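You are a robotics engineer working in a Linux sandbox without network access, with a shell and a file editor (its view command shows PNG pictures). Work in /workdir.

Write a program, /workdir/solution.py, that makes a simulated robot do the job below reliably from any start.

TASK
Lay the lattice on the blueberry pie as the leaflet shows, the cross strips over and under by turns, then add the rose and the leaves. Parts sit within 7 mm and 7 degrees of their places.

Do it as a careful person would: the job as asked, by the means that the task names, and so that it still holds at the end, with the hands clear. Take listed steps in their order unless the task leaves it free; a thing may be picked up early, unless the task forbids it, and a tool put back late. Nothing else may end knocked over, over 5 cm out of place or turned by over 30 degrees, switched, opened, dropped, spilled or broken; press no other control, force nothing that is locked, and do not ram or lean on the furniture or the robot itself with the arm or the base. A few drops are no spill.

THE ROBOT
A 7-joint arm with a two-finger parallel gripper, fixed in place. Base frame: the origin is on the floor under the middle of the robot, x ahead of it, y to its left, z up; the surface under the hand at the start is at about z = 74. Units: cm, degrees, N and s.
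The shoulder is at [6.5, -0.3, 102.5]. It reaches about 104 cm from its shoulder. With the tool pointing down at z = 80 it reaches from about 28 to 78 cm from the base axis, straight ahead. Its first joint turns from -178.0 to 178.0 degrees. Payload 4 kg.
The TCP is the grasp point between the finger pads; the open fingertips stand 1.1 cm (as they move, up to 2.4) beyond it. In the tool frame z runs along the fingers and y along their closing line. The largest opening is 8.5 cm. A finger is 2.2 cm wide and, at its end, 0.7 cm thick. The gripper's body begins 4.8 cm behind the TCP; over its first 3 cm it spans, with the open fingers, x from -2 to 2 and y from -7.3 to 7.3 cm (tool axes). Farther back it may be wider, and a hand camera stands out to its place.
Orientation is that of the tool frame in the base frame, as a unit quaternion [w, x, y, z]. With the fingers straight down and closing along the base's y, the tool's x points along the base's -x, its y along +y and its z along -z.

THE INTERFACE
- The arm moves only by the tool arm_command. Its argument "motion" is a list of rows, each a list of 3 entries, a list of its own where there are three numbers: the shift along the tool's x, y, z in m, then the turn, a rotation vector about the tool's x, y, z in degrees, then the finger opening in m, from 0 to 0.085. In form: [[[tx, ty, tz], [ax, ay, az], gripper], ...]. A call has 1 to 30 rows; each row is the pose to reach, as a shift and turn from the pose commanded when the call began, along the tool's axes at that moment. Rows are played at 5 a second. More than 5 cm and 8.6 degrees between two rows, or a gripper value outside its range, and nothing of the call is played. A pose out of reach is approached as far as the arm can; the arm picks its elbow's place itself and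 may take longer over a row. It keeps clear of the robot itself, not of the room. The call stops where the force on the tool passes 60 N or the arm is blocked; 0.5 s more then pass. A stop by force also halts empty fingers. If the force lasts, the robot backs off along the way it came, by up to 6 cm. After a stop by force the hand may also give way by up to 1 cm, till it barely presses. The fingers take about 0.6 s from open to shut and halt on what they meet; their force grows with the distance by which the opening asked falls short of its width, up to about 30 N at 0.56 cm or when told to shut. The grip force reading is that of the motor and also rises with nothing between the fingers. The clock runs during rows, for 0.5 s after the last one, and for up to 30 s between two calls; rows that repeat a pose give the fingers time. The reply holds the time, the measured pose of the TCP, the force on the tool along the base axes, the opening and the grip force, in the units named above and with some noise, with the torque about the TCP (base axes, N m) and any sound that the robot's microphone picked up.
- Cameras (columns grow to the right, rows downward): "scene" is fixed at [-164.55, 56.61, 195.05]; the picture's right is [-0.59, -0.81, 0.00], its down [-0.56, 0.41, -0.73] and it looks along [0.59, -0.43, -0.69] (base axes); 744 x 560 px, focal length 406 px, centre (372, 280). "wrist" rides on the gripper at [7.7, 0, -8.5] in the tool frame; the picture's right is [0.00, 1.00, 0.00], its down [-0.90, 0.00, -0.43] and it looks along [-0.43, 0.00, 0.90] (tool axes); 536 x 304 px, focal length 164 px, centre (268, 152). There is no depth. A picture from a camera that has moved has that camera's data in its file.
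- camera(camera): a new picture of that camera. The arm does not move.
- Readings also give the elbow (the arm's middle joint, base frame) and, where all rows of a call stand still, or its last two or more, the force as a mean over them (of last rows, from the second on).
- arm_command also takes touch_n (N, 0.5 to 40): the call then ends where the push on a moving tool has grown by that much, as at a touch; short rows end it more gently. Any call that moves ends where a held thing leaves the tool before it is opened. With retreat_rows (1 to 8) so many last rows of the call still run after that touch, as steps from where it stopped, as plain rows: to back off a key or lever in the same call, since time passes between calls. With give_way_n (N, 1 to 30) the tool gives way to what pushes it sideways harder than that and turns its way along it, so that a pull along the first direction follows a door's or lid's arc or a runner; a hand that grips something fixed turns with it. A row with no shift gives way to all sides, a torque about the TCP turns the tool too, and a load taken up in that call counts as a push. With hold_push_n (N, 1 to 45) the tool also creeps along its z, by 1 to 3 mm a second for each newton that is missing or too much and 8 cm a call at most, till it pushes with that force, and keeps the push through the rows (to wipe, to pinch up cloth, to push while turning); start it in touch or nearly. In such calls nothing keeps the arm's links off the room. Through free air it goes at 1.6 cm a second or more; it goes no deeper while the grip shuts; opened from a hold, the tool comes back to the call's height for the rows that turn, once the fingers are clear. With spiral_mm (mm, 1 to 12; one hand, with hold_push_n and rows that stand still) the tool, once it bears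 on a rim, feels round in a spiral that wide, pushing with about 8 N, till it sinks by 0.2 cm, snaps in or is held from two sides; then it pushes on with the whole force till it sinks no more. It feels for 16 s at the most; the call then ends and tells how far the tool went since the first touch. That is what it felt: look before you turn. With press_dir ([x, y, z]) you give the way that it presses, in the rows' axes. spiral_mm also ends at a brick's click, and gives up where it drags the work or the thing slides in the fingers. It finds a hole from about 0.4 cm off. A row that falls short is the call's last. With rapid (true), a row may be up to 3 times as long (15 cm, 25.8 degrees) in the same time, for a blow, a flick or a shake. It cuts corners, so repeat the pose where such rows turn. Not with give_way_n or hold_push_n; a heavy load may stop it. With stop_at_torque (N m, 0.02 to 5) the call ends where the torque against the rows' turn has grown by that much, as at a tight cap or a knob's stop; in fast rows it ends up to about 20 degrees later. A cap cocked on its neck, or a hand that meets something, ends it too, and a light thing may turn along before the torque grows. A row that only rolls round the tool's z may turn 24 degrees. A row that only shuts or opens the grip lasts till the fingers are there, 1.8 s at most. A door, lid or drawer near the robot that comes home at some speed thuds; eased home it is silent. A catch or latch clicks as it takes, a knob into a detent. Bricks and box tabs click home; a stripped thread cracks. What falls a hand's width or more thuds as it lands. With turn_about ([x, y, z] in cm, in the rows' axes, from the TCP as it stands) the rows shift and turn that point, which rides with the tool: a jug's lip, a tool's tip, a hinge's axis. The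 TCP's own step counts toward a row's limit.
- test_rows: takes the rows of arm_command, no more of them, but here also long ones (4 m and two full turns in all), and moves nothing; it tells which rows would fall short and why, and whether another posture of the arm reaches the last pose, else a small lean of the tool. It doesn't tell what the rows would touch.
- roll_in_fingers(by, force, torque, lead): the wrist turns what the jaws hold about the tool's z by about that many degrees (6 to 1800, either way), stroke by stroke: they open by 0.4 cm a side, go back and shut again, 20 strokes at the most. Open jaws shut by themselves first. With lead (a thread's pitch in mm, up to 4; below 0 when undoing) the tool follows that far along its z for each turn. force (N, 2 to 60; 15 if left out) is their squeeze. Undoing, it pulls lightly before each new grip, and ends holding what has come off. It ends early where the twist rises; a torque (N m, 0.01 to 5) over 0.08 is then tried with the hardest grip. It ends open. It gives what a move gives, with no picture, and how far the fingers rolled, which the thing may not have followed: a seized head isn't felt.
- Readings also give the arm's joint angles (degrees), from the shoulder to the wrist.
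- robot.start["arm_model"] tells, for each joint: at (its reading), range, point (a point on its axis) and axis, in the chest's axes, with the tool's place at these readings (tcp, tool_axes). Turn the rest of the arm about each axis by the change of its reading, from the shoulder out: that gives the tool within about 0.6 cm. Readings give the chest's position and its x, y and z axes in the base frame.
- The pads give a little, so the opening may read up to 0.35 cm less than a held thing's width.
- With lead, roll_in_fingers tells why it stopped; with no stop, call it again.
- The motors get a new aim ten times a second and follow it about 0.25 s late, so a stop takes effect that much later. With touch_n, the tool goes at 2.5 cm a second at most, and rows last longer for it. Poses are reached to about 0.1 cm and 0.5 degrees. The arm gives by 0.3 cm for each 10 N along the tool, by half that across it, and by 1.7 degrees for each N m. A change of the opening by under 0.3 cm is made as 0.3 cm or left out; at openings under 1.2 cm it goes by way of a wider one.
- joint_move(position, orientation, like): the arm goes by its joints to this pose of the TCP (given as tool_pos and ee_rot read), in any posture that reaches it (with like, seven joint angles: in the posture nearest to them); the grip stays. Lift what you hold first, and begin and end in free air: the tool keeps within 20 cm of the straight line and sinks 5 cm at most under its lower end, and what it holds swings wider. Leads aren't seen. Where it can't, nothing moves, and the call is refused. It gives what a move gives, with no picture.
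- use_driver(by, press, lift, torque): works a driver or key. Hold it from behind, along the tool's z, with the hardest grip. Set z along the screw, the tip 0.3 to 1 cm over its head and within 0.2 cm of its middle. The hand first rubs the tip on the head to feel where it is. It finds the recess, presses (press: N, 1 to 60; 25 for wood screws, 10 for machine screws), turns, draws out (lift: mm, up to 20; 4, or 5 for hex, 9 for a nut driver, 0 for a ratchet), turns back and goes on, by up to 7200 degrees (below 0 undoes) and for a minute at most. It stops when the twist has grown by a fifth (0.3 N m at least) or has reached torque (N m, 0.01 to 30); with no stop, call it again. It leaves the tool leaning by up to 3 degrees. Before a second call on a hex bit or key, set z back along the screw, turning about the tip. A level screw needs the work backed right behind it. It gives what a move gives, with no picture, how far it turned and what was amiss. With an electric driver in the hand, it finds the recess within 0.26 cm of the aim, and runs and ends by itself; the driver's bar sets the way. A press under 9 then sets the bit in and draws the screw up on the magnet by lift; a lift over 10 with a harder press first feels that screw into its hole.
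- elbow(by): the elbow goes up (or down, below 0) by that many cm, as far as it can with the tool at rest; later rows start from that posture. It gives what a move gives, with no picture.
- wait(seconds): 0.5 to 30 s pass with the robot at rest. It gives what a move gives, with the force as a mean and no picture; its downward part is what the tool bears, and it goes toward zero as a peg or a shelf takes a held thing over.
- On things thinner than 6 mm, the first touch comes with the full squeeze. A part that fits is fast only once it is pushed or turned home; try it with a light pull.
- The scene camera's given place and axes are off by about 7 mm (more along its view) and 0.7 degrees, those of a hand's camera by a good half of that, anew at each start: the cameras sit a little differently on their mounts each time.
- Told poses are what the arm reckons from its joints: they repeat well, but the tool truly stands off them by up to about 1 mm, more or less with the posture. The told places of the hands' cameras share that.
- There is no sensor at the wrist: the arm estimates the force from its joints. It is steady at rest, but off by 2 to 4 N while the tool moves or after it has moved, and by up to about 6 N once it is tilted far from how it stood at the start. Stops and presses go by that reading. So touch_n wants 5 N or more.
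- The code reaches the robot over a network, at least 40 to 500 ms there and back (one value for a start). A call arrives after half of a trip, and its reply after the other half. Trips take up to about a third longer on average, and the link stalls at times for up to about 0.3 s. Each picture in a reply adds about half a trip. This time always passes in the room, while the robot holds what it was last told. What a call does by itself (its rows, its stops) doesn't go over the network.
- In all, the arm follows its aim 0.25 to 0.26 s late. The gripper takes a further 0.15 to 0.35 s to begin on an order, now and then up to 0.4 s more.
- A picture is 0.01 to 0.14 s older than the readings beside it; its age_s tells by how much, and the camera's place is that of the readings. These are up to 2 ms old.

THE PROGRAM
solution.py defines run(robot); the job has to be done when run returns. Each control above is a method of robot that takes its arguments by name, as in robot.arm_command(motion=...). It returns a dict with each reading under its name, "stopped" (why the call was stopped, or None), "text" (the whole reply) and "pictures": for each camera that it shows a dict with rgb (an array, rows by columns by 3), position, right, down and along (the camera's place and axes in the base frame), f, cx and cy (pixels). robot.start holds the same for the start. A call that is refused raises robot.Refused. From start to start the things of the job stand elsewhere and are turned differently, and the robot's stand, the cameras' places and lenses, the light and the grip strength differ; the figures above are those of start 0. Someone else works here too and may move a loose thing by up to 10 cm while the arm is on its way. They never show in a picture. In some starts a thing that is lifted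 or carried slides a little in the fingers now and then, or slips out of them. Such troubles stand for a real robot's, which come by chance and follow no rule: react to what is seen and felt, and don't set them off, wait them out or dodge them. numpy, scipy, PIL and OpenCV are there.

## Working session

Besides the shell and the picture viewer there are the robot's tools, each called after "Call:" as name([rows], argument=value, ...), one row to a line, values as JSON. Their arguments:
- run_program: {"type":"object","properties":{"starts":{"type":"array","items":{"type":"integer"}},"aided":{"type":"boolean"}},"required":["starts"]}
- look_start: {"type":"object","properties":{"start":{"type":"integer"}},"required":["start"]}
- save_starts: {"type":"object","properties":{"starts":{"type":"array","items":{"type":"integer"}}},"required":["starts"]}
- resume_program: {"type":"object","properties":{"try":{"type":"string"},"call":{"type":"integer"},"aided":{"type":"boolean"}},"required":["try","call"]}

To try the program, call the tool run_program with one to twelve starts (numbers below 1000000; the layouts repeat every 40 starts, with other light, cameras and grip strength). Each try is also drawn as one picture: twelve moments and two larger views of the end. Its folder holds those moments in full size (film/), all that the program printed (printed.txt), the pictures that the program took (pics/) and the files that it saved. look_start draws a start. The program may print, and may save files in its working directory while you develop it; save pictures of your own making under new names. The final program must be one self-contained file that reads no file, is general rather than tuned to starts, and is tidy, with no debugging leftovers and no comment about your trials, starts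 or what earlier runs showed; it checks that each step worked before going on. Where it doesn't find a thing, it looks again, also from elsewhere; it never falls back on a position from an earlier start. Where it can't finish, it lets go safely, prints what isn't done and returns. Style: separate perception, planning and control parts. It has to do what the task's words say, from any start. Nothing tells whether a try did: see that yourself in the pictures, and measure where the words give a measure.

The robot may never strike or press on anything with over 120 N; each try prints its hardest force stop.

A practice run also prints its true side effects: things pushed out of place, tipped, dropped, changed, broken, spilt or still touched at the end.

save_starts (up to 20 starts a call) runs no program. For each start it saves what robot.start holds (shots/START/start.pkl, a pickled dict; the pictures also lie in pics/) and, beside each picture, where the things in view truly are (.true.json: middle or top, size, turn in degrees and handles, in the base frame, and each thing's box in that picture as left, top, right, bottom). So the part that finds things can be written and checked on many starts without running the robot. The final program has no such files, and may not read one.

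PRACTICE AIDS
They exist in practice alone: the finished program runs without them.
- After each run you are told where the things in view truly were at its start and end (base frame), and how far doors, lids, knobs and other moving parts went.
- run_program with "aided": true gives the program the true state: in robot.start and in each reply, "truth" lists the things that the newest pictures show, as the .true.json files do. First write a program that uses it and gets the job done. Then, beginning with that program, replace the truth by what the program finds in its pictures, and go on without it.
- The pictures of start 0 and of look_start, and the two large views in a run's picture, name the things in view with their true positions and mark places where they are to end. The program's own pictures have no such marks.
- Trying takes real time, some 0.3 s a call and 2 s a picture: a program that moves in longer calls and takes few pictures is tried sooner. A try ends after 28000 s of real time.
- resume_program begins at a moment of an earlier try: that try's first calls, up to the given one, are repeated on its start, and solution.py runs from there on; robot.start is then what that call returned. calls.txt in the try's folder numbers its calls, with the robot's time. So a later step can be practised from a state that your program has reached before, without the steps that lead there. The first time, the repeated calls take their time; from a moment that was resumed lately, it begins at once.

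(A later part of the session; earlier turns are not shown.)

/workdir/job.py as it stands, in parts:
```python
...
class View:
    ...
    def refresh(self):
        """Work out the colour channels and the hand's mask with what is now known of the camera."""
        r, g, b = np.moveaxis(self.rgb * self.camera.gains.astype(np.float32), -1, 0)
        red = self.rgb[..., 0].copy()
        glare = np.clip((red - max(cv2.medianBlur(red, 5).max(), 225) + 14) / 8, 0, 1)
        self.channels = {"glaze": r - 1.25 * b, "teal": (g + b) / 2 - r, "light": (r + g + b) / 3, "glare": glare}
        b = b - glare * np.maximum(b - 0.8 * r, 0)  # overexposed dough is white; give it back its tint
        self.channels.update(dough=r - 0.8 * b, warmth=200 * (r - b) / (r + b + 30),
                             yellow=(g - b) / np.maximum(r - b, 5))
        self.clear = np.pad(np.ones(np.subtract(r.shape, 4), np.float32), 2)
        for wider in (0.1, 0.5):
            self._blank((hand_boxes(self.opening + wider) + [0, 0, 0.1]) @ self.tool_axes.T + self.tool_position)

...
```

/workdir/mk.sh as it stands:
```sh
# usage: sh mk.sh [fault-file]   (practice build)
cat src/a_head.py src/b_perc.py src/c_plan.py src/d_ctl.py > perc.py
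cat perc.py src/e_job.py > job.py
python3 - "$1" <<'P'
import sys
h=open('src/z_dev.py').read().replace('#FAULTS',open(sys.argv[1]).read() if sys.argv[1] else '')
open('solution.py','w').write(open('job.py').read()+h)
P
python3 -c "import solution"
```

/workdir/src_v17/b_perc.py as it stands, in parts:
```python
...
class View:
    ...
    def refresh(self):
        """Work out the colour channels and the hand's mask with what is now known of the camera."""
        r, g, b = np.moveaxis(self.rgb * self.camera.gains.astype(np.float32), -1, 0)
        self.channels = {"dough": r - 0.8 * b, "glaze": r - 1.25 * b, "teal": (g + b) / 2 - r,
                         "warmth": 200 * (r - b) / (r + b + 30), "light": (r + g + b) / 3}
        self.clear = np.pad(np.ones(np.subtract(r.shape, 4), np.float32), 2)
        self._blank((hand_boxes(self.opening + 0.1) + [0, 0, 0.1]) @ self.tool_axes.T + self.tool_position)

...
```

```bash
cd /workdir && sed -n 950,1330p job.py
```

```text
            count = int(max(np.linalg.norm(shift) / step, np.abs(turns).sum() / 7.0) + 0.97)
            path += [Hand(here.position + k * shift, *([here.heading, here.tilt, here.roll] + k * turns))
                     for k in np.arange(1, count + 1) / max(count, 1)]
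            here = goal
        path.append(here)
        return all(self._play(path[first:first + 22], options) for first in range(0, len(path), 22))

    def _play(self, path, options):
        back = self._turn.inv()
        rows = [[(back.apply(hand.position - self._aim) / 100).tolist(),
                 (back * Rotation.from_matrix(hand.axes)).as_rotvec(degrees=True).tolist(),
                 self.opening / 100] for hand in path]
        reply = self.robot.arm_command(motion=rows, **options)
        self._aim, self._turn = path[-1].position, Rotation.from_matrix(path[-1].axes)
        return self._read(reply, trust=0.3)

    def travel(self, goal, height=TRAVEL_Z, opening=None):
        """Go to the goal, keeping the TCP at that height or above while it moves sideways."""
        for turning_apart in (False, True):
            up = self.hand.at_height(max(height, self.hand.position[2]))
            over = goal.at_height(max(height, goal.position[2]))
            inner, outer = sorted((up, over), key=lambda hand: distance(hand.position, SHOULDER))
            turn = [replace(outer, position=inner.position)] * turning_apart
            if self.move(up, *turn, over, goal, opening=opening):
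                return
            if self.stopped:
                raise Trouble("something is in the arm's way")
        raise Trouble("the arm cannot reach a pose that it needs")

    def lower(self, goal):
        """Line up over the goal and come down slowly; tells whether it got there without a touch."""
        near = goal.at_height(min(goal.position[2] + 1.5, self.hand.position[2]))
        return self.move(goal.at_height(self.hand.position[2]), near, step=3.0) and self.move(goal, step=0.5, touch_n=7)

    def rise(self, by):
        self.move(self.hand.shifted(by * UP))

    def grip(self, opening):
        self.opening = opening
        self._read(self.robot.arm_command(motion=[[[0, 0, 0], [0, 0, 0], opening / 100]]), trust=0.0)

    def view_of(self, picture):
        return View(picture, self.camera, self.hand.position, self.hand.axes, self.width)

    def look(self, hand=None, height=TRAVEL_Z, opening=None):
        """A picture from that pose, or from where the hand is."""
        if hand is not None:
            self.travel(hand, height, opening)
        return self.view_of(self.robot.camera(camera="wrist")["pictures"]["wrist"])


# ======================================================================================
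# The job
# ======================================================================================

ATTEMPTS = 9  # moves of one part, corrections included
BUMPS = 3     # times that the fingers may land on something on their way down to one part


class Job:
    """Lays the parts one by one, and looks before and after each step."""

    def __init__(self, robot):
        self.robot, self.arm = robot, Arm(robot)
        self.pie = None
        self.bench = None  # the pie's first pose; the leaflet stands behind it
        self.waiting = []  # parts seen on the racks and the counter
        self.done = []     # places that hold their part
        self.bumps = 0     # on the way down to the present part

    def laid(self):
        return [Thing(place.kind, place.pose(self.pie.pose)) for place in self.done]

    def known(self, but=None):
        return [self.pie] + self.laid() + [thing for thing in self.waiting if thing is not but]

    # ---- finding things

    def find_pie(self, view):
        """Rough pose of the pie, its y toward the robot; where this view doesn't show it, look all round."""
        bearings = [20, 60, 100, 60, 20, -20, -60]  # in short steps, which keep clear of the robot
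        while (pose := spot_pie(view)) is None:
            if not bearings:
                raise Trouble("the pie is not to be seen")
            bearing = bearings.pop(0)
            view = self.arm.look(viewpoint(42 * direction(bearing), bearing + 180, 106, self.arm.hand.tilt), 106)
        return facing(pose, azimuth(pose) + 90)

    def survey(self):
        """Find the pie and the waiting parts, and calibrate the camera on them."""
        arm = self.arm
        view = arm.view_of(self.robot.start["pictures"]["wrist"])
        balance_colours(arm.camera, view)
        pose = spot_pie(view)
        arm.unwind(Hand(arm.hand.position, azimuth(arm.hand.position) + 180) if pose is None
                   else overview(facing(pose, azimuth(pose) + 90)))
        for _ in range(5):
            view = arm.look()
            balance_colours(arm.camera, view)
            self.pie = Thing(PIE, self.find_pie(view))
            if distance(overview(self.pie.pose).position, view.tool_position) < 4:
                self.bench = self.pie.pose
                rack_views = [arm.look(hand) for hand in rack_viewpoints(self.bench)]
                views = [view] + [arm.look(hand) for hand in pie_viewpoints(self.bench)]
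                self.waiting = self.take_stock([view], (LONG, SHORT))
                calibrate(arm.camera, views + rack_views, [self.pie] + self.waiting)
                if all(agreement(seen, self.pie) > 0.6 for seen in views):
                    self.waiting += self.take_stock(views + rack_views, (LEAF, ROSE))
                    return
                arm.camera.mount = np.zeros(6)
            arm.travel(overview(self.pie.pose))
        raise Trouble("the pie cannot be measured")

    def clear_of_leaflet(self, thing):
        """The leaflet shows printed pastry, its edges look like strips, and the hand must not run into it."""
        x, y, _ = to_local(self.bench, thing.pose[:3])
        leeway = -2.5 if thing.kind.is_strip else 5.0 if abs(x) > LEAFLET_HALF_WIDTH else 0.0
        return -y < LEAFLET_BACK + leeway

    def spot(self, view, kinds, z, radius, least_seen):
        things = spot_parts(view, kinds, z, self.pie.pose, radius, least_seen)
        return [thing for thing in things if self.clear_of_leaflet(thing)]

    def take_stock(self, views, kinds):
        """The waiting parts of these kinds: spotted in the first view, and told apart with the help of all."""
        views = [view.without([self.pie]) for view in views]
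        stock = [identify(views, thing) for thing in self.spot(views[0], kinds, RAIL_Z + 0.5, 48, 0.75)]
        return [fit for fit in stock if fit.support > 0.75 and distance(fit.pose, self.pie.pose) > CRUST_RADIUS]

    def pie_stays(self, view, covering):
        """Whether the pie still stands where it did; if not, it is found anew."""
        old = self.pie.pose
        near = fit_pose([view.without(self.laid() + covering)], PIE, old, level_spread(PIE))
        if near.bears_out(old, shift=0.25, turn=1.0):
            return True
        view = self.arm.look(overview(old), height=95)  # the crimps all look alike, so the handles must show
        whole = fit_pose([view], PIE, facing(self.find_pie(view), old[3]), level_spread(PIE))
        self.pie.pose = near.pose if near.bears_out(whole.pose, shift=0.8, turn=3.0) else whole.pose
        return False

    def look_at(self, part):
        return self.arm.look(looking_hand(part, self.known()), opening=part.kind.width + APPROACH)

    def locate(self, place, part, untouched):
        """The exact pose of a part for this place: where it is expected, near there, or else by a search."""
        if part is None:
            return self.search(place.kind, self.pie.pose)
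        view = self.look_at(part)
        if distance(part.pose, self.pie.pose) < FILLING_RADIUS and not self.pie_stays(view, [part]):
            part = Thing(part.kind, place.pose(self.pie.pose))
            view = self.look_at(part)
        fit = measure([view], part.kind, [part.pose], level_spread(part.kind), self.known())
        if fit.support > 0.7 and (place.is_met(fit.pose, self.pie.pose)
                                  or untouched and distance(fit.pose, part.pose) < 1.0):
            return fit
        found = self.examine(fit, view) if fit.support > 0.4 else None
        return found or self.search(part.kind, part.pose)

    def examine(self, guess, sighting):
        """Measure a part that may lie anyhow, from above and from the side; None if it is no such part."""
        kind = guess.kind
        for _ in range(3):
            views = [self.look_at(guess)] + [self.arm.look(hand) for hand in side_steps(kind, self.arm.hand)]
            fit = measure(views, kind, guesses_in_depth(sighting, guess), loose_spread(kind), self.known())
            if fit.support < 0.35 or not self.clear_of_leaflet(fit):
                return None
            if distance(fit.pose, guess.pose) < 1.5 and abs(fit.pose[3] - guess.pose[3]) < 8:
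                break
            guess, sighting = fit, views[0]
        if fit.support < 0.65 or not is_plausible(views[0], fit):
            return None
        fit.pose[5] *= abs(fit.pose[5]) > 8.5 and fit.support > 0.9  # any other roll is noise
        return fit

    def candidates(self, view, kind):
        """What might be a part of this kind, on the pie or round it, and is not accounted for."""
        rest = view.without([thing for thing in self.known() if thing.kind.colour == kind.colour])
        lattice = max([CRUST_Z] + [thing.pose[2] for thing in self.laid() if thing.kind.is_strip])
        around = self.spot(rest, (kind,), RAIL_Z + 0.5, 52, 0.4)
        return ([thing for thing in around if distance(thing.pose, self.pie.pose) > CRUST_RADIUS]
                + self.spot(rest, (kind,), lattice + 0.3, 15, 0.25))

    def search(self, kind, hint):
        """Look for a part that was moved or dropped; if none shows, take one from the stock, whatever it passed for."""
        refuted = []
        for hand in lookouts(self.pie.pose, hint):
            view = self.arm.look(hand, opening=8.5)
            if distance(hand.position, self.pie.pose) < 5 and not self.pie_stays(view, []):
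                view = self.arm.look(hand)
            self.waiting = [thing for thing in self.waiting if not is_gone(view, thing)]
            guesses = [guess for guess in self.candidates(view, kind) if grasps(guess, [])
                       and sum(distance(guess.pose, spot) < 2 for spot in refuted) < 2]
            nearest = sorted(guesses, key=lambda thing: distance(thing.pose, hint))[:3]
            for guess in nearest + [likeliest for likeliest in guesses[:1] if likeliest not in nearest]:
                if found := self.examine(guess, view):
                    return found
                refuted.append(guess.pose)
        alike = [thing for thing in self.waiting if thing.kind.colour == kind.colour]
        for thing in sorted(alike, key=lambda thing: (thing.kind is not kind, distance(thing.pose, hint))):
            self.waiting.remove(thing)
            guess = Thing(kind, thing.pose)
            if found := self.examine(guess, self.look_at(guess)):
                return found
            self.waiting.append(thing)
        raise Trouble(f"no {kind.name} is to be found")

    def choose(self, place):
        """Take a part for this place out of the stock: the nearest strip, or the hardest leaf to reach."""
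        target = place.pose(self.pie.pose)
        parts = sorted((part for part in self.waiting if part.kind is place.kind),
                       key=lambda part: -distance(part.pose, SHOULDER) if part.kind is LEAF
                       else distance(part.pose, target))
        free = (part for part in parts if plan_grasp(part, target, self.known(but=part)))
        part = next(itertools.chain(free, parts), None)
        self.waiting = [thing for thing in self.waiting if thing is not part]
        return part

    # ---- moving things

    def put_in_place(self, place, part):
        """Move a part till a look shows it on its place."""
        self.bumps = 0
        for attempt in range(ATTEMPTS + 1):
            self.arm.keep_posture()
            part = self.locate(place, part, untouched=attempt == 0)
            if place.is_met(part.pose, self.pie.pose, slack=1.0 if attempt < 3 else 1.3):
                self.done.append(place)
                return
            if attempt < ATTEMPTS:
                part = self.advance(place, part, firmer=0.02 if attempt else 0.0)
        raise Trouble(f"the {place.name} will not stay on its place")

    def advance(self, place, part, firmer):
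        """One move toward filling the place; gives the spot where the part should be looked for next."""
        target = place.pose(self.pie.pose)
        if grasp := plan_grasp(part, target, self.known()):
            return self.transfer(place, part, grasp, firmer)
        if not self.make_room(part, target):
            self.waiting.append(part)
            raise Trouble(f"the fingers cannot get at the {part.kind.name}")
        return part

    def make_room(self, part, target):
        """Shove a part that is hemmed in, or else a waiting strip that it lies against; tells whether one moved."""
        view = self.arm.look()
        neighbours = [thing for thing in self.waiting if thing.kind.is_strip and distance(thing.pose, part.pose) < 12]
        for strip in neighbours:
            fit = measure([view], strip.kind, [strip.pose], level_spread(strip.kind), self.known(but=strip) + [part])
            strip.pose = fit.pose if fit.support > 0.7 else strip.pose
        for strip in [part] * part.kind.is_strip + neighbours:
            others = self.known(but=strip) + [part] * (strip is not part)
            if not plan_grasp(strip, target, others) and (shove := plan_shove(strip, target, others)):
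                self.shove(strip, *shove)
                return True
        return False

    def straddle(self, grasp):
        """Bring the open fingers down on both sides of a part; tells whether they got deep enough."""
        arm = self.arm
        if abs(grasp.opening - arm.opening) > 0.1:
            arm.grip(grasp.opening)
        if arm.lower(grasp.hand):
            return True
        arm.rise(0.2)
        if grasp.depth - (arm.hand.position[2] - grasp.hand.position[2]) > 0.2:
            return True
        self.bumps += 1
        if self.bumps == BUMPS:
            raise Trouble("the fingers keep landing on something")
        return False

    def shove(self, strip, hold, shift):
        """Slide a strip sideways between fingers that don't squeeze it."""
        arm = self.arm
        if self.straddle(hold):
            arm.grip(strip.kind.width + 0.08)
            before = arm.hand
            arm.move(before.shifted(shift), step=0.3, touch_n=6)
            arm.grip(hold.opening)
            strip.pose = strip.pose + np.r_[arm.hand.position - before.position, 0, 0, 0]

    def transfer(self, place, part, grasp, firmer):
        """Take the part and lay it on its place; where that can't be done, it is set down again."""
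        arm = self.arm
        if not self.straddle(grasp):
            return part
        arm.grip(grasp.pinch - firmer)
        source = arm.hand
        try:
            return self.carry(place, part)
        except (Trouble, self.robot.Refused):
            arm.travel(source.shifted(CARRY * UP))
            arm.lower(source)
            raise
        finally:
            arm.grip(part.kind.width + RELEASE)

    def carry(self, place, part):
        """Bring the gripped part down onto its place, unless it is lost on the way."""
        arm, kind = self.arm, part.kind
        held = held_pose(kind, part.pose, arm.hand)
        droop = kind.length / 2 * abs(np.sin(np.radians(part.pose[4])))
        height = max(self.laying_hand(place, held).position[2], arm.hand.position[2]) + CARRY + droop
        if distance(part.pose, place.pose(self.pie.pose)) > 4:
            held = self.check_hold(arm.look(arm.hand.at_height(height), height), kind, held)
            if held is None:
                return part
        confirmed = False
        for _ in range(4):
            hand, pie = self.laying_hand(place, held), self.pie.pose
            # Drawn back a little, a strip shows its end against the counter.
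            view = arm.look(hand.shifted(CARRY * UP - 2.5 * kind.is_strip * direction(hand.heading)), height)
            if confirmed or self.pie_stays(view, [Thing(kind, arm.hand.pose_in_world(held))]):
                break
            confirmed = distance(pie, self.pie.pose) < 0.25
        else:
            raise Trouble("the pie does not stand still")
        held = self.check_hold(view, kind, held)
        if held is not None:
            arm.lower(self.laying_hand(place, held))
        return Thing(kind, place.pose(self.pie.pose))

    def laying_hand(self, place, held):
        hand = laying_hand(place.kind, held, place.pose(self.pie.pose), self.known())
        if hand is None:
            raise Trouble(f"the place of the {place.name} is out of reach")
        return hand

    def check_hold(self, view, kind, held):
        """The part's pose in the tool's axes, or None where the fingers are empty."""
        hand = self.arm.hand
        pose = find_in_hand(view, kind, hand.pose_in_world(held), self.known())
        return None if pose is None else hand.pose_in_hand(pose)

    # ---- the whole

    def review(self):
        """Look the pie over once more; places whose part is no longer right are taken off the done list."""
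        views = [self.arm.look(hand, opening=8.5) for hand in pie_viewpoints(self.pie.pose)]
        if not self.pie_stays(views[-1], []):
            views = [self.arm.look(hand) for hand in pie_viewpoints(self.pie.pose)]
        laid, wrong = self.laid(), []
        for place, part in zip(self.done, laid):
            others = [thing for thing in [self.pie] + laid
                      if thing is not part and (part.kind.is_strip or thing.kind.colour == "glaze")]
            spread = level_spread(part.kind) * [not part.kind.is_strip, 1, 1, 1, 1, 1]
            fit = fit_pose([view.without(others) for view in views], part.kind, part.pose, spread)
            if fit.in_sight > 30 and (fit.support < 0.45 or not place.is_met(fit.pose, self.pie.pose, slack=1.6)):
                wrong.append(place)
        self.done = [place for place in self.done if place not in wrong]
        return wrong

    def decorate(self, place, part):
        """A decoration that fails doesn't hold up the others."""
        try:
            self.put_in_place(place, part)
        except Trouble as trouble:
            print(f"Leaving out a {place.name}: {trouble}.")

    def work(self, places):
        self.survey()
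        for place in places:
            step = self.put_in_place if place.kind.is_strip else self.decorate
            step(place, self.choose(place))
        for place in self.review():
            if not place.kind.is_strip:
                self.decorate(place, Thing(place.kind, place.pose(self.pie.pose)))

    def withdraw(self):
        self.arm.move(self.arm.hand.at_height(max(self.arm.hand.position[2], 98)))


def run(robot):
    job, places = Job(robot), leaflet_places()
    try:
        job.work(places)
    except (Trouble, robot.Refused) as trouble:
        print(f"Stopped: {trouble}.")
    job.withdraw()
    missing = [f"{place.name} at ({place.x:.1f}, {place.y:.1f})" for place in places if place not in job.done]
    print("Not done: " + ", ".join(missing) if missing else "The lattice, the rose and the leaves are in place.")
```

```bash
cd /workdir && python3 - <<'P'
p='src/b_perc.py'
s=open(p).read()
old=', "light": (r + g + b) / 3, "glare": glare}'
assert s.count(old)==1
s=s.replace(old,', "light": (r + g + b) / 3}')
open(p,'w').write(s)
P
sh mk.sh && cp job.py solution.py && cp job.py job_v23.py && rm -rf src_v23 && cp -r src src_v23 && awk 'length>120' solution.py | wc -l && grep -n "open(\|import \|truth\|print(" solution.py && python3 -m pyflakes solution.py 2>&1 | head; python3 -c "import solution; print('ok')"; ls; ls runs 2>/dev/null | tail -3
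```

```text
0
6:import copy
7:import itertools
8:from dataclasses import dataclass, field, replace
10:import cv2
11:import numpy as np
12:from scipy.ndimage import gaussian_filter1d
13:from scipy.spatial.transform import Rotation
1307:            print(f"Leaving out a {place.name}: {trouble}.")
1327:        print(f"Stopped: {trouble}.")
1330:    print("Not done: " + ", ".join(missing) if missing else "The lattice, the rose and the leaves are in place.")
python3.13: No module named pyflakes
ok
above.npy
ana.py
clipstat.py
ctl0.py
ctl1.py
endan.py
endchk.py
endprof.pkl
endprof.py
extremes.py
fault.sh
job.py
job_old.py
job_v17.py
job_v19.py
job_v21.py
job_v22.py
job_v23.py
lenchk.py
lv.py
mk.sh
perc.py
perc_before.py
pics
piechk.py
rankchk.py
restock.py
revchk.py
rival.py
rival2.py
runs
shots
show.sh
solution.py
src
src_old
src_v17
src_v18
src_v19
src_v21
src_v22
src_v23
start0
stockchk.py
sub.py
survchk.py
t1.png
t1.py
t10.py
t11.py
t12.py
t13.py
t14.py
t15.py
t16.py
t17.py
t18.py
t19.py
t2.py
t20.py
t21.py
t22.py
t23.py
t24.py
t25.py
t26.py
t27.py
t28.py
t29.py
t3.py
t30.py
t31.py
t32.py
t33.py
t34.py
t39.png
t40.py
t41.py
t42.py
t43.py
t44.py
t45.py
t46.py
t47.py
t48.py
t49.py
t5.py
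t50.py
t51.py
t6.py
t7.py
t8.py
t9.py
t_end.png
t_over.png
tmp_a.png
util.py
v
053_start31079
053_start31080
053_start9028
```

View /workdir/start0/pics/000_wrist.png

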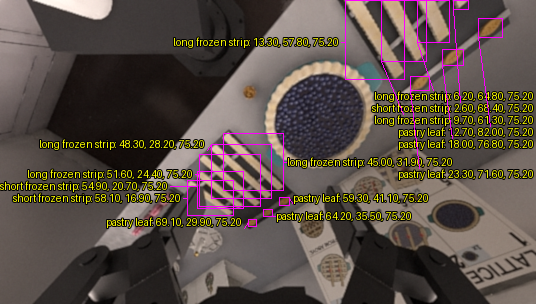

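Call:
run_program(starts=[40003,40046,40089,40132,40175,40218,40261,40304,40347,40390,40433,40479])

```text
start 40003: the program ran to its end; ended at 434 s after 257 calls; force stops 0; side effects: none; picture: runs/054_start40003/film.png
truly, at the start (base frame, cm): short frozen strip middle [41.2, -30.6, 75.2], turned -1.0 degrees; long frozen strip middle [41.4, -20.6, 75.2], turned -1.0 degrees; short frozen strip middle [41.3, -25.6, 75.2], turned -1.0 degrees; short frozen strip middle [40.0, 52.8, 75.2], turned 1.0 degrees; long frozen strip middle [41.4, -15.6, 75.2], turned -1.0 degrees; long frozen strip middle [41.5, -10.6, 75.2], turned -1.0 degrees; long frozen strip middle [40.2, 42.8, 75.2], turned 1.0 degrees; short frozen strip middle [40.1, 47.8, 75.2], turned 1.0 degrees; long frozen strip middle [40.4, 37.8, 75.2], turned 1.0 degrees; long frozen strip middle [40.5, 32.8, 75.2], turned 1.0 degrees; pastry leaf middle [56.8, 50.7, 75.2], turned -89.0 degrees; pastry leaf middle [57.0, 43.3, 75.2], turned -89.0 degrees; pastry leaf middle [57.2, 35.9, 75.2], turned -89.0 degrees; pastry leaf middle [58.3, -13.4, 75.2], turned -91.0 degrees; pastry leaf middle [58.2, -20.8, 75.2], turned -91.0 degrees; pastry leaf middle [58.0, -28.2, 75.2], turned -91.0 degrees
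truly, at the end (base frame, cm): short frozen strip middle [37.7, 11.6, 79.5], turned 90.0 degrees; long frozen strip middle [46.5, 7.1, 80.0], turned 0.0 degrees; short frozen strip middle [46.6, 2.7, 79.0], turned 0.0 degrees; short frozen strip middle [55.4, 11.6, 79.5], turned 90.0 degrees; long frozen strip middle [42.2, 11.5, 79.5], turned 90.0 degrees; long frozen strip middle [46.5, 11.5, 79.5], turned 90.0 degrees; long frozen strip middle [46.6, 16.0, 80.0], turned 0.0 degrees; short frozen strip middle [46.6, 20.3, 79.0], turned 0.0 degrees; long frozen strip middle [50.9, 11.6, 79.5], turned 90.0 degrees; long frozen strip middle [46.6, 11.6, 79.0], turned 0.0 degrees; pastry leaf middle [46.6, 7.2, 80.5], turned -90.0 degrees; pastry leaf middle [46.5, 16.0, 80.5], turned -90.0 degrees; pastry leaf middle [53.1, 7.1, 80.5], turned 147.0 degrees; pastry leaf middle [39.9, 15.9, 80.5], turned -35.0 degrees; pastry leaf middle [40.0, 7.1, 80.5], turned 33.0 degrees; pastry leaf middle [53.0, 15.9, 80.5], turned 34.0 degrees
The lattice, the rose and the leaves are in place.

start 40046: the program ran to its end; ended at 777 s after 414 calls; force stops 0; side effects: none; picture: runs/054_start40046/film.png
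truly, at the start (base frame, cm): short frozen strip middle [39.8, -39.6, 75.2], turned -1.0 degrees; long frozen strip middle [40.0, -29.6, 75.2], turned -1.0 degrees; short frozen strip middle [39.9, -34.6, 75.2], turned -1.0 degrees; short frozen strip middle [44.2, 42.0, 75.2], turned 1.0 degrees; long frozen strip middle [40.1, -24.6, 75.2], turned -1.0 degrees; long frozen strip middle [40.2, -19.6, 75.2], turned -1.0 degrees; long frozen strip middle [44.4, 32.0, 75.2], turned 1.0 degrees; short frozen strip middle [44.3, 37.0, 75.2], turned 1.0 degrees; long frozen strip middle [44.4, 27.0, 75.2], turned 1.0 degrees; long frozen strip middle [44.5, 22.0, 75.2], turned 1.0 degrees; pastry leaf middle [61.0, 39.6, 75.2], turned -89.0 degrees; pastry leaf middle [61.1, 32.2, 75.2], turned -89.0 degrees; pastry leaf middle [61.3, 24.8, 75.2], turned -89.0 degrees; pastry leaf middle [57.0, -22.5, 75.2], turned -91.0 degrees; pastry leaf middle [56.8, -29.9, 75.2], turned -91.0 degrees; pastry leaf middle [56.7, -37.3, 75.2], turned -91.0 degrees
truly, at the end (base frame, cm): short frozen strip middle [37.7, 1.6, 79.5], turned 90.0 degrees; long frozen strip middle [46.5, -2.9, 80.0], turned 1.0 degrees; short frozen strip middle [55.3, 1.5, 79.5], turned 90.0 degrees; short frozen strip middle [46.6, 10.3, 79.0], turned 0.0 degrees; long frozen strip middle [42.1, 1.5, 79.5], turned 90.0 degrees; long frozen strip middle [46.6, 1.5, 79.5], turned 90.0 degrees; long frozen strip middle [46.6, 6.0, 80.0], turned 0.0 degrees; short frozen strip middle [46.6, -7.3, 79.0], turned 0.0 degrees; long frozen strip middle [51.0, 1.5, 79.5], turned 90.0 degrees; long frozen strip middle [46.6, 1.6, 79.0], turned 0.0 degrees; pastry leaf middle [46.5, -2.8, 80.5], turned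 91.0 degrees; pastry leaf middle [46.6, 5.9, 80.5], turned -89.0 degrees; pastry leaf middle [53.1, 5.8, 80.5], turned -145.0 degrees; pastry leaf middle [40.0, 6.0, 80.5], turned -32.0 degrees; pastry leaf middle [40.0, -2.7, 80.5], turned 32.0 degrees; pastry leaf middle [53.2, -2.9, 80.5], turned -32.0 degrees
The lattice, the rose and the leaves are in place.

start 40089: the program ran to its end; ended at 413 s after 257 calls; force stops 0; side effects: none; picture: runs/054_start40089/film.png
truly, at the start (base frame, cm): short frozen strip middle [44.1, -24.8, 75.2], turned 2.0 degrees; long frozen strip middle [43.8, -14.8, 75.2], turned 2.0 degrees; short frozen strip middle [43.9, -19.8, 75.2], turned 2.0 degrees; short frozen strip middle [45.1, 57.6, 75.2], turned 2.0 degrees; long frozen strip middle [43.6, -9.8, 75.2], turned 2.0 degrees; long frozen strip middle [43.5, -4.8, 75.2], turned 2.0 degrees; long frozen strip middle [45.4, 47.6, 75.2], turned 2.0 degrees; short frozen strip middle [45.3, 52.6, 75.2], turned 2.0 degrees; long frozen strip middle [45.5, 42.6, 75.2], turned 2.0 degrees; long frozen strip middle [45.7, 37.6, 75.2], turned 2.0 degrees; pastry leaf middle [62.0, 55.5, 75.2], turned -88.0 degrees; pastry leaf middle [62.2, 48.1, 75.2], turned -88.0 degrees; pastry leaf middle [62.4, 40.7, 75.2], turned -88.0 degrees; pastry leaf middle [60.3, -6.9, 75.2], turned -88.0 degrees; pastry leaf middle [60.6, -14.3, 75.2], turned -88.0 degrees; pastry leaf middle [60.8, -21.7, 75.2], turned -88.0 degrees
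truly, at the end (base frame, cm): short frozen strip middle [42.7, 16.6, 79.5], turned 90.0 degrees; long frozen strip middle [51.5, 12.1, 80.0], turned 0.0 degrees; short frozen strip middle [51.5, 7.8, 79.0], turned 0.0 degrees; short frozen strip middle [60.3, 16.5, 79.5], turned 90.0 degrees; long frozen strip middle [47.2, 16.6, 79.5], turned 90.0 degrees; long frozen strip middle [51.6, 16.5, 79.5], turned 90.0 degrees; long frozen strip middle [51.6, 21.0, 80.0], turned 0.0 degrees; short frozen strip middle [51.6, 25.4, 79.0], turned 0.0 degrees; long frozen strip middle [56.0, 16.5, 79.5], turned 90.0 degrees; long frozen strip middle [51.6, 16.5, 79.0], turned 0.0 degrees; pastry leaf middle [51.6, 12.2, 80.5], turned -89.0 degrees; pastry leaf middle [51.6, 20.9, 80.5], turned -92.0 degrees; pastry leaf middle [58.2, 12.2, 80.5], turned 145.0 degrees; pastry leaf middle [45.0, 20.9, 80.5], turned -33.0 degrees; pastry leaf middle [44.9, 12.1, 80.5], turned 35.0 degrees; pastry leaf middle [58.2, 20.9, 80.5], turned 35.0 degrees
The lattice, the rose and the leaves are in place.

start 40132: the program ran to its end; ended at 382 s after 257 calls; force stops 0; side effects: none; picture: runs/054_start40132/film.png
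truly, at the start (base frame, cm): short frozen strip middle [60.5, 1.9, 75.2], turned 46.0 degrees; long frozen strip middle [53.2, 8.8, 75.2], turned 46.0 degrees; short frozen strip middle [56.8, 5.4, 75.2], turned 46.0 degrees; short frozen strip middle [3.3, 63.5, 75.2], turned 46.0 degrees; long frozen strip middle [49.6, 12.3, 75.2], turned 46.0 degrees; long frozen strip middle [46.0, 15.7, 75.2], turned 46.0 degrees; long frozen strip middle [10.6, 56.6, 75.2], turned 46.0 degrees; short frozen strip middle [6.9, 60.1, 75.2], turned 46.0 degrees; long frozen strip middle [14.2, 53.2, 75.2], turned 46.0 degrees; long frozen strip middle [17.8, 49.7, 75.2], turned 46.0 degrees; pastry leaf middle [27.5, 63.7, 75.2], turned -44.0 degrees; pastry leaf middle [59.5, 26.1, 75.2], turned -44.0 degrees; pastry leaf middle [64.8, 21.0, 75.2], turned -44.0 degrees; pastry leaf middle [70.2, 15.9, 75.2], turned -44.0 degrees; pastry rose middle [29.7, 18.6, 74.7], turned 80.0 degrees; blueberry pie middle [35.3, 37.5, 76.4], turned -45.0 degrees
truly, at the end (base frame, cm): short frozen strip middle [29.1, 31.4, 79.5], turned 135.0 degrees; long frozen strip middle [38.4, 34.3, 80.0], turned 45.0 degrees; short frozen strip middle [41.7, 31.3, 79.0], turned 45.0 degrees; short frozen strip middle [41.6, 43.8, 79.5], turned 135.0 degrees; long frozen strip middle [32.3, 34.4, 79.5], turned 135.0 degrees; long frozen strip middle [35.4, 37.6, 79.5], turned 135.0 degrees; long frozen strip middle [32.3, 40.6, 80.0], turned 45.0 degrees; short frozen strip middle [29.2, 43.7, 79.0], turned 45.0 degrees; long frozen strip middle [38.5, 40.7, 79.5], turned 135.0 degrees; long frozen strip middle [35.3, 37.6, 79.0], turned 45.0 degrees; pastry leaf middle [38.5, 34.5, 80.5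], turned -45.0 degrees; pastry leaf middle [32.3, 40.7, 80.5], turned -44.0 degrees; pastry leaf middle [43.1, 39.2, 80.5], turned -170.0 degrees; pastry leaf middle [27.5, 35.9, 80.5], turned 12.0 degrees; pastry leaf middle [33.8, 29.8, 80.5], turned 79.0 degrees; pastry leaf middle [36.9, 45.3, 80.5], turned 79.0 degrees
The lattice, the rose and the leaves are in place.

start 40175: the program ran to its end; ended at 367 s after 257 calls; force stops 0; side effects: none; picture: runs/054_start40175/film.png
truly, at the start (base frame, cm): short frozen strip middle [60.9, 16.3, 75.2], turned 45.0 degrees; long frozen strip middle [53.9, 23.4, 75.2], turned 45.0 degrees; short frozen strip middle [57.4, 19.8, 75.2], turned 45.0 degrees; short frozen strip middle [-1.6, 72.0, 75.2], turned 49.0 degrees; long frozen strip middle [50.4, 26.9, 75.2], turned 45.0 degrees; long frozen strip middle [46.9, 30.5, 75.2], turned 45.0 degrees; long frozen strip middle [5.9, 65.4, 75.2], turned 49.0 degrees; short frozen strip middle [2.2, 68.7, 75.2], turned 49.0 degrees; long frozen strip middle [9.7, 62.1, 75.2], turned 49.0 degrees; long frozen strip middle [13.5, 58.8, 75.2], turned 49.0 degrees; pastry leaf middle [11.4, 82.9, 75.2], turned -41.0 degrees; pastry leaf middle [17.0, 78.0, 75.2], turned -41.0 degrees; pastry leaf middle [22.6, 73.1, 75.2], turned -41.0 degrees; pastry leaf middle [60.6, 40.5, 75.2], turned -45.0 degrees; pastry leaf middle [65.8, 35.2, 75.2], turned -45.0 degrees; pastry rose middle [25.4, 30.3, 74.7], turned -18.0 degrees
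truly, at the end (base frame, cm): short frozen strip middle [25.5, 41.9, 79.5], turned 135.0 degrees; long frozen strip middle [35.0, 45.0, 80.0], turned 45.0 degrees; short frozen strip middle [38.0, 42.0, 79.0], turned 45.0 degrees; short frozen strip middle [38.0, 54.3, 79.5], turned 135.0 degrees; long frozen strip middle [28.7, 45.0, 79.5], turned 135.0 degrees; long frozen strip middle [31.7, 48.1, 79.5], turned 135.0 degrees; long frozen strip middle [28.7, 51.2, 80.0], turned 45.0 degrees; short frozen strip middle [25.6, 54.4, 79.0], turned 45.0 degrees; long frozen strip middle [34.8, 51.3, 79.5], turned 135.0 degrees; long frozen strip middle [31.8, 48.1, 79.0], turned 45.0 degrees; pastry leaf middle [34.8, 45.0, 80.5], turned -45.0 degrees; pastry leaf middle [28.6, 51.1, 80.5], turned -47.0 degrees; pastry leaf middle [39.6, 49.6, 80.5], turned -168.0 degrees; pastry leaf middle [24.0, 46.5, 80.5], turned 12.0 degrees; pastry leaf middle [30.2, 40.4, 80.5], turned 80.0 degrees; pastry leaf middle [33.3, 55.9, 80.5], turned 78.0 degrees
The lattice, the rose and the leaves are in place.

start 40218: the program ran to its end; ended at 435 s after 258 calls; force stops 0; side effects: none; picture: runs/054_start40218/film.png
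truly, at the start (base frame, cm): short frozen strip middle [58.9, 5.2, 75.2], turned 46.0 degrees; long frozen strip middle [51.7, 12.1, 75.2], turned 46.0 degrees; short frozen strip middle [55.3, 8.6, 75.2], turned 46.0 degrees; short frozen strip middle [4.8, 63.1, 75.2], turned 47.0 degrees; long frozen strip middle [48.1, 15.6, 75.2], turned 46.0 degrees; long frozen strip middle [44.5, 19.0, 75.2], turned 46.0 degrees; long frozen strip middle [12.1, 56.2, 75.2], turned 47.0 degrees; short frozen strip middle [8.4, 59.6, 75.2], turned 47.0 degrees; long frozen strip middle [15.7, 52.8, 75.2], turned 47.0 degrees; long frozen strip middle [19.4, 49.4, 75.2], turned 47.0 degrees; pastry leaf middle [18.1, 73.6, 75.2], turned -43.0 degrees; pastry leaf middle [23.5, 68.5, 75.2], turned -43.0 degrees; pastry leaf middle [29.0, 63.5, 75.2], turned -43.0 degrees; pastry leaf middle [58.0, 29.3, 75.2], turned -44.0 degrees; pastry leaf middle [63.4, 24.2, 75.2], turned -44.0 degrees; pastry leaf middle [68.7, 19.1, 75.2], turned -44.0 degrees
truly, at the end (base frame, cm): short frozen strip middle [29.1, 31.3, 79.5], turned 135.0 degrees; long frozen strip middle [38.6, 34.3, 80.0], turned 45.0 degrees; short frozen strip middle [41.7, 31.3, 79.0], turned 45.0 degrees; short frozen strip middle [41.6, 43.7, 79.5], turned 135.0 degrees; long frozen strip middle [32.3, 34.4, 79.5], turned 135.0 degrees; long frozen strip middle [35.4, 37.5, 79.5], turned 135.0 degrees; long frozen strip middle [32.3, 40.6, 80.0], turned 45.0 degrees; short frozen strip middle [29.2, 43.7, 79.0], turned 45.0 degrees; long frozen strip middle [38.4, 40.6, 79.5], turned 135.0 degrees; long frozen strip middle [35.4, 37.5, 79.0], turned 45.0 degrees; pastry leaf middle [38.5, 34.4, 80.5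], turned -44.0 degrees; pastry leaf middle [32.2, 40.7, 80.5], turned -47.0 degrees; pastry leaf middle [43.3, 39.1, 80.5], turned -168.0 degrees; pastry leaf middle [27.7, 35.9, 80.5], turned 10.0 degrees; pastry leaf middle [33.8, 29.6, 80.5], turned 80.0 degrees; pastry leaf middle [36.9, 45.3, 80.5], turned 79.0 degrees
The lattice, the rose and the leaves are in place.

start 40261: the program ran to its end; ended at 360 s after 257 calls; force stops 0; side effects: none; picture: runs/054_start40261/film.png
truly, at the start (base frame, cm): short frozen strip middle [48.3, -29.1, 75.2], turned -2.0 degrees; long frozen strip middle [48.7, -19.2, 75.2], turned -2.0 degrees; short frozen strip middle [48.5, -24.1, 75.2], turned -2.0 degrees; short frozen strip middle [46.8, 52.8, 75.2], turned 1.0 degrees; long frozen strip middle [48.9, -14.2, 75.2], turned -2.0 degrees; long frozen strip middle [49.1, -9.2, 75.2], turned -2.0 degrees; long frozen strip middle [47.0, 42.8, 75.2], turned 1.0 degrees; short frozen strip middle [46.9, 47.8, 75.2], turned 1.0 degrees; long frozen strip middle [47.1, 37.8, 75.2], turned 1.0 degrees; long frozen strip middle [47.2, 32.8, 75.2], turned 1.0 degrees; pastry leaf middle [63.7, 50.5, 75.2], turned -89.0 degrees; pastry leaf middle [63.8, 43.1, 75.2], turned -89.0 degrees; pastry leaf middle [64.0, 35.7, 75.2], turned -89.0 degrees; pastry leaf middle [65.8, -12.4, 75.2], turned -92.0 degrees; pastry leaf middle [65.5, -19.8, 75.2], turned -92.0 degrees; pastry leaf middle [65.2, -27.2, 75.2], turned -92.0 degrees
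truly, at the end (base frame, cm): short frozen strip middle [60.4, 11.6, 79.5], turned 91.0 degrees; long frozen strip middle [51.7, 7.0, 80.0], turned 0.0 degrees; short frozen strip middle [51.6, 2.7, 79.0], turned 0.0 degrees; short frozen strip middle [42.7, 11.5, 79.5], turned 90.0 degrees; long frozen strip middle [55.9, 11.5, 79.5], turned 90.0 degrees; long frozen strip middle [51.6, 11.5, 79.0], turned 0.0 degrees; long frozen strip middle [51.6, 15.9, 80.0], turned 0.0 degrees; short frozen strip middle [51.5, 20.3, 79.0], turned 0.0 degrees; long frozen strip middle [47.1, 11.6, 79.5], turned 90.0 degrees; long frozen strip middle [51.5, 11.5, 79.5], turned 90.0 degrees; pastry leaf middle [51.4, 7.1, 80.5], turned -92.0 degrees; pastry leaf middle [51.4, 15.9, 80.5], turned -89.0 degrees; pastry leaf middle [58.1, 7.0, 80.5], turned 145.0 degrees; pastry leaf middle [44.9, 15.9, 80.5], turned -34.0 degrees; pastry leaf middle [44.9, 7.2, 80.5], turned 34.0 degrees; pastry leaf middle [58.1, 15.9, 80.5], turned 33.0 degrees
The lattice, the rose and the leaves are in place.

start 40304: the program ran to its end; ended at 369 s after 257 calls; force stops 0; side effects: none; picture: runs/054_start40304/film.png
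truly, at the start (base frame, cm): short frozen strip middle [46.6, -28.6, 75.2], turned 3.0 degrees; long frozen strip middle [46.2, -18.6, 75.2], turned 3.0 degrees; short frozen strip middle [46.4, -23.6, 75.2], turned 3.0 degrees; short frozen strip middle [44.2, 52.0, 75.2], turned -2.0 degrees; long frozen strip middle [45.9, -13.7, 75.2], turned 3.0 degrees; long frozen strip middle [45.7, -8.7, 75.2], turned 3.0 degrees; long frozen strip middle [43.9, 42.0, 75.2], turned -2.0 degrees; short frozen strip middle [44.0, 47.0, 75.2], turned -2.0 degrees; long frozen strip middle [43.8, 37.0, 75.2], turned -2.0 degrees; long frozen strip middle [43.6, 32.0, 75.2], turned -2.0 degrees; pastry leaf middle [60.9, 49.0, 75.2], turned -92.0 degrees; pastry leaf middle [60.7, 41.6, 75.2], turned -92.0 degrees; pastry leaf middle [60.5, 34.2, 75.2], turned -92.0 degrees; pastry leaf middle [62.6, -10.5, 75.2], turned -87.0 degrees; pastry leaf middle [62.9, -17.8, 75.2], turned -87.0 degrees; pastry leaf middle [63.3, -25.2, 75.2], turned -87.0 degrees
truly, at the end (base frame, cm): short frozen strip middle [60.3, 11.5, 79.5], turned 90.0 degrees; long frozen strip middle [51.5, 7.1, 80.0], turned 1.0 degrees; short frozen strip middle [51.6, 2.7, 79.0], turned 0.0 degrees; short frozen strip middle [42.7, 11.6, 79.5], turned 90.0 degrees; long frozen strip middle [56.0, 11.4, 79.5], turned 90.0 degrees; long frozen strip middle [51.5, 11.5, 79.0], turned 0.0 degrees; long frozen strip middle [51.5, 15.9, 80.0], turned 0.0 degrees; short frozen strip middle [51.7, 20.3, 79.0], turned 0.0 degrees; long frozen strip middle [47.2, 11.5, 79.5], turned 91.0 degrees; long frozen strip middle [51.6, 11.5, 79.5], turned 90.0 degrees; pastry leaf middle [51.6, 7.2, 80.5], turned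 -91.0 degrees; pastry leaf middle [51.6, 15.9, 80.5], turned -91.0 degrees; pastry leaf middle [58.2, 7.1, 80.5], turned 145.0 degrees; pastry leaf middle [45.0, 15.8, 80.5], turned -32.0 degrees; pastry leaf middle [44.9, 7.2, 80.5], turned 35.0 degrees; pastry leaf middle [58.2, 16.0, 80.5], turned 35.0 degrees
The lattice, the rose and the leaves are in place.

start 40347: the program ran to its end; ended at 445 s after 260 calls; force stops 0; side effects: none; picture: runs/054_start40347/film.png
truly, at the start (base frame, cm): short frozen strip middle [69.1, 8.0, 75.2], turned 43.0 degrees; long frozen strip middle [62.3, 15.3, 75.2], turned 43.0 degrees; short frozen strip middle [65.7, 11.6, 75.2], turned 43.0 degrees; short frozen strip middle [10.9, 64.5, 75.2], turned 44.0 degrees; long frozen strip middle [58.9, 19.0, 75.2], turned 43.0 degrees; long frozen strip middle [55.5, 22.7, 75.2], turned 43.0 degrees; long frozen strip middle [17.9, 57.4, 75.2], turned 44.0 degrees; short frozen strip middle [14.4, 60.9, 75.2], turned 44.0 degrees; long frozen strip middle [21.4, 53.8, 75.2], turned 44.0 degrees; long frozen strip middle [24.9, 50.2, 75.2], turned 44.0 degrees; pastry leaf middle [24.7, 74.4, 75.2], turned -46.0 degrees; pastry leaf middle [29.9, 69.1, 75.2], turned -46.0 degrees; pastry leaf middle [35.1, 63.9, 75.2], turned -46.0 degrees; pastry leaf middle [69.6, 32.2, 75.2], turned -47.0 degrees; pastry leaf middle [74.7, 26.7, 75.2], turned -47.0 degrees; pastry leaf middle [79.7, 21.3, 75.2], turned -47.0 degrees
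truly, at the end (base frame, cm): short frozen strip middle [48.7, 43.7, 79.5], turned 135.0 degrees; long frozen strip middle [45.6, 34.4, 80.0], turned 45.0 degrees; short frozen strip middle [48.8, 31.2, 79.0], turned 45.0 degrees; short frozen strip middle [36.1, 31.3, 79.5], turned 135.0 degrees; long frozen strip middle [45.6, 40.5, 79.5], turned 135.0 degrees; long frozen strip middle [42.5, 37.5, 79.0], turned 44.0 degrees; long frozen strip middle [39.4, 40.6, 80.0], turned 45.0 degrees; short frozen strip middle [36.3, 43.8, 79.0], turned 45.0 degrees; long frozen strip middle [39.2, 34.3, 79.5], turned 135.0 degrees; long frozen strip middle [42.4, 37.5, 79.5], turned 135.0 degrees; pastry leaf middle [39.3, 40.6, 80.5], turned -45.0 degrees; pastry leaf middle [44.0, 45.3, 80.5], turned -102.0 degrees; pastry leaf middle [34.7, 35.9, 80.5], turned -168.0 degrees; pastry leaf middle [40.8, 29.6, 80.5], turned 78.0 degrees; pastry leaf middle [50.2, 39.0, 80.5], turned 11.0 degrees; pastry leaf middle [45.6, 34.4, 80.5], turned -45.0 degrees
The lattice, the rose and the leaves are in place.

start 40390: the program ran to its end; ended at 393 s after 259 calls; force stops 0; side effects: none; picture: runs/054_start40390/film.png
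truly, at the start (base frame, cm): short frozen strip middle [69.3, 4.9, 75.2], turned 45.0 degrees; long frozen strip middle [62.2, 11.9, 75.2], turned 45.0 degrees; short frozen strip middle [65.7, 8.4, 75.2], turned 45.0 degrees; short frozen strip middle [11.4, 64.9, 75.2], turned 43.0 degrees; long frozen strip middle [58.6, 15.5, 75.2], turned 45.0 degrees; long frozen strip middle [55.1, 19.0, 75.2], turned 45.0 degrees; long frozen strip middle [18.2, 57.6, 75.2], turned 43.0 degrees; short frozen strip middle [14.8, 61.2, 75.2], turned 43.0 degrees; long frozen strip middle [21.7, 54.0, 75.2], turned 43.0 degrees; long frozen strip middle [25.1, 50.3, 75.2], turned 43.0 degrees; pastry leaf middle [25.4, 74.5, 75.2], turned -47.0 degrees; pastry leaf middle [30.5, 69.1, 75.2], turned -47.0 degrees; pastry leaf middle [35.5, 63.7, 75.2], turned -47.0 degrees; pastry leaf middle [68.7, 29.1, 75.2], turned -45.0 degrees; pastry leaf middle [74.0, 23.9, 75.2], turned -45.0 degrees; pastry leaf middle [79.2, 18.7, 75.2], turned -45.0 degrees
truly, at the end (base frame, cm): short frozen strip middle [36.0, 31.4, 79.5], turned 135.0 degrees; long frozen strip middle [45.5, 34.3, 80.0], turned 45.0 degrees; short frozen strip middle [48.8, 31.3, 79.0], turned 45.0 degrees; short frozen strip middle [48.5, 43.7, 79.5], turned 135.0 degrees; long frozen strip middle [39.2, 34.4, 79.5], turned 135.0 degrees; long frozen strip middle [42.3, 37.5, 79.5], turned 135.0 degrees; long frozen strip middle [39.3, 40.6, 80.0], turned 45.0 degrees; short frozen strip middle [36.3, 43.8, 79.0], turned 45.0 degrees; long frozen strip middle [45.4, 40.6, 79.5], turned 134.0 degrees; long frozen strip middle [42.4, 37.5, 79.0], turned 45.0 degrees; pastry leaf middle [45.5, 34.3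, 80.5], turned 135.0 degrees; pastry leaf middle [50.2, 39.1, 80.5], turned -169.0 degrees; pastry leaf middle [40.8, 29.7, 80.5], turned -101.0 degrees; pastry leaf middle [34.7, 35.8, 80.5], turned 11.0 degrees; pastry leaf middle [43.9, 45.2, 80.5], turned 78.0 degrees; pastry leaf middle [39.3, 40.6, 80.5], turned 135.0 degrees
The lattice, the rose and the leaves are in place.

start 40433: the program ran to its end; ended at 401 s after 259 calls; force stops 0; side effects: none; picture: runs/054_start40433/film.png
truly, at the start (base frame, cm): short frozen strip middle [39.7, -28.0, 75.2], turned 0.0 degrees; long frozen strip middle [39.8, -18.0, 75.2], turned 0.0 degrees; short frozen strip middle [39.8, -23.0, 75.2], turned 0.0 degrees; short frozen strip middle [38.7, 51.1, 75.2], turned -1.0 degrees; long frozen strip middle [39.8, -13.0, 75.2], turned 0.0 degrees; long frozen strip middle [39.9, -8.0, 75.2], turned 0.0 degrees; long frozen strip middle [38.5, 41.1, 75.2], turned -1.0 degrees; short frozen strip middle [38.6, 46.1, 75.2], turned -1.0 degrees; long frozen strip middle [38.5, 36.1, 75.2], turned -1.0 degrees; long frozen strip middle [38.4, 31.1, 75.2], turned -1.0 degrees; pastry leaf middle [55.4, 48.3, 75.2], turned -91.0 degrees; pastry leaf middle [55.3, 40.9, 75.2], turned -91.0 degrees; pastry leaf middle [55.2, 33.5, 75.2], turned -91.0 degrees; pastry leaf middle [56.6, -10.8, 75.2], turned -90.0 degrees; pastry leaf middle [56.6, -18.2, 75.2], turned -90.0 degrees; pastry leaf middle [56.5, -25.6, 75.2], turned -90.0 degrees
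truly, at the end (base frame, cm): short frozen strip middle [50.2, 11.5, 79.5], turned 90.0 degrees; long frozen strip middle [41.5, 7.1, 80.0], turned 0.0 degrees; short frozen strip middle [41.6, 2.6, 79.0], turned 0.0 degrees; short frozen strip middle [32.7, 11.6, 79.5], turned 90.0 degrees; long frozen strip middle [45.9, 11.5, 79.5], turned 90.0 degrees; long frozen strip middle [41.6, 11.4, 79.0], turned 0.0 degrees; long frozen strip middle [41.5, 15.8, 80.0], turned 0.0 degrees; short frozen strip middle [41.6, 20.3, 79.0], turned 1.0 degrees; long frozen strip middle [37.1, 11.5, 79.5], turned 89.0 degrees; long frozen strip middle [41.5, 11.4, 79.5], turned 90.0 degrees; pastry leaf middle [41.4, 7.1, 80.5], turned -89.0 degrees; pastry leaf middle [41.4, 15.8, 80.5], turned -91.0 degrees; pastry leaf middle [48.1, 7.0, 80.5], turned 146.0 degrees; pastry leaf middle [34.8, 15.9, 80.5], turned -31.0 degrees; pastry leaf middle [34.9, 7.0, 80.5], turned 33.0 degrees; pastry leaf middle [48.2, 15.8, 80.5], turned 34.0 degrees
The lattice, the rose and the leaves are in place.

start 40479: the program ran to its end; ended at 347 s after 257 calls; force stops 0; side effects: none; picture: runs/054_start40479/film.png
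truly, at the start (base frame, cm): short frozen strip middle [43.5, -29.0, 75.2], turned -3.0 degrees; long frozen strip middle [44.1, -19.0, 75.2], turned -3.0 degrees; short frozen strip middle [43.8, -24.0, 75.2], turned -3.0 degrees; short frozen strip middle [41.1, 51.7, 75.2], turned -3.0 degrees; long frozen strip middle [44.4, -14.0, 75.2], turned -3.0 degrees; long frozen strip middle [44.7, -9.0, 75.2], turned -3.0 degrees; long frozen strip middle [40.5, 41.7, 75.2], turned -3.0 degrees; short frozen strip middle [40.8, 46.7, 75.2], turned -3.0 degrees; long frozen strip middle [40.3, 36.7, 75.2], turned -3.0 degrees; long frozen strip middle [40.0, 31.7, 75.2], turned -3.0 degrees; pastry leaf middle [57.7, 48.3, 75.2], turned -93.0 degrees; pastry leaf middle [57.3, 40.9, 75.2], turned -93.0 degrees; pastry leaf middle [57.0, 33.5, 75.2], turned -93.0 degrees; pastry leaf middle [61.3, -12.6, 75.2], turned -93.0 degrees; pastry leaf middle [60.8, -20.0, 75.2], turned -93.0 degrees; pastry leaf middle [60.4, -27.4, 75.2], turned -93.0 degrees
truly, at the end (base frame, cm): short frozen strip middle [55.4, 11.5, 79.5], turned 90.0 degrees; long frozen strip middle [46.6, 7.1, 80.0], turned 0.0 degrees; short frozen strip middle [46.6, 2.7, 79.0], turned 0.0 degrees; short frozen strip middle [37.7, 11.6, 79.5], turned 90.0 degrees; long frozen strip middle [50.9, 11.6, 79.5], turned 90.0 degrees; long frozen strip middle [46.5, 11.5, 79.0], turned 0.0 degrees; long frozen strip middle [46.6, 15.9, 80.0], turned 0.0 degrees; short frozen strip middle [46.5, 20.3, 79.0], turned 0.0 degrees; long frozen strip middle [42.1, 11.5, 79.5], turned 90.0 degrees; long frozen strip middle [46.5, 11.5, 79.5], turned 90.0 degrees; pastry leaf middle [46.5, 7.2, 80.5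], turned -89.0 degrees; pastry leaf middle [46.5, 15.9, 80.5], turned -91.0 degrees; pastry leaf middle [53.1, 7.0, 80.5], turned 146.0 degrees; pastry leaf middle [39.9, 15.8, 80.5], turned -33.0 degrees; pastry leaf middle [39.9, 7.1, 80.5], turned 35.0 degrees; pastry leaf middle [53.2, 16.0, 80.5], turned 33.0 degrees
The lattice, the rose and the leaves are in place.
```

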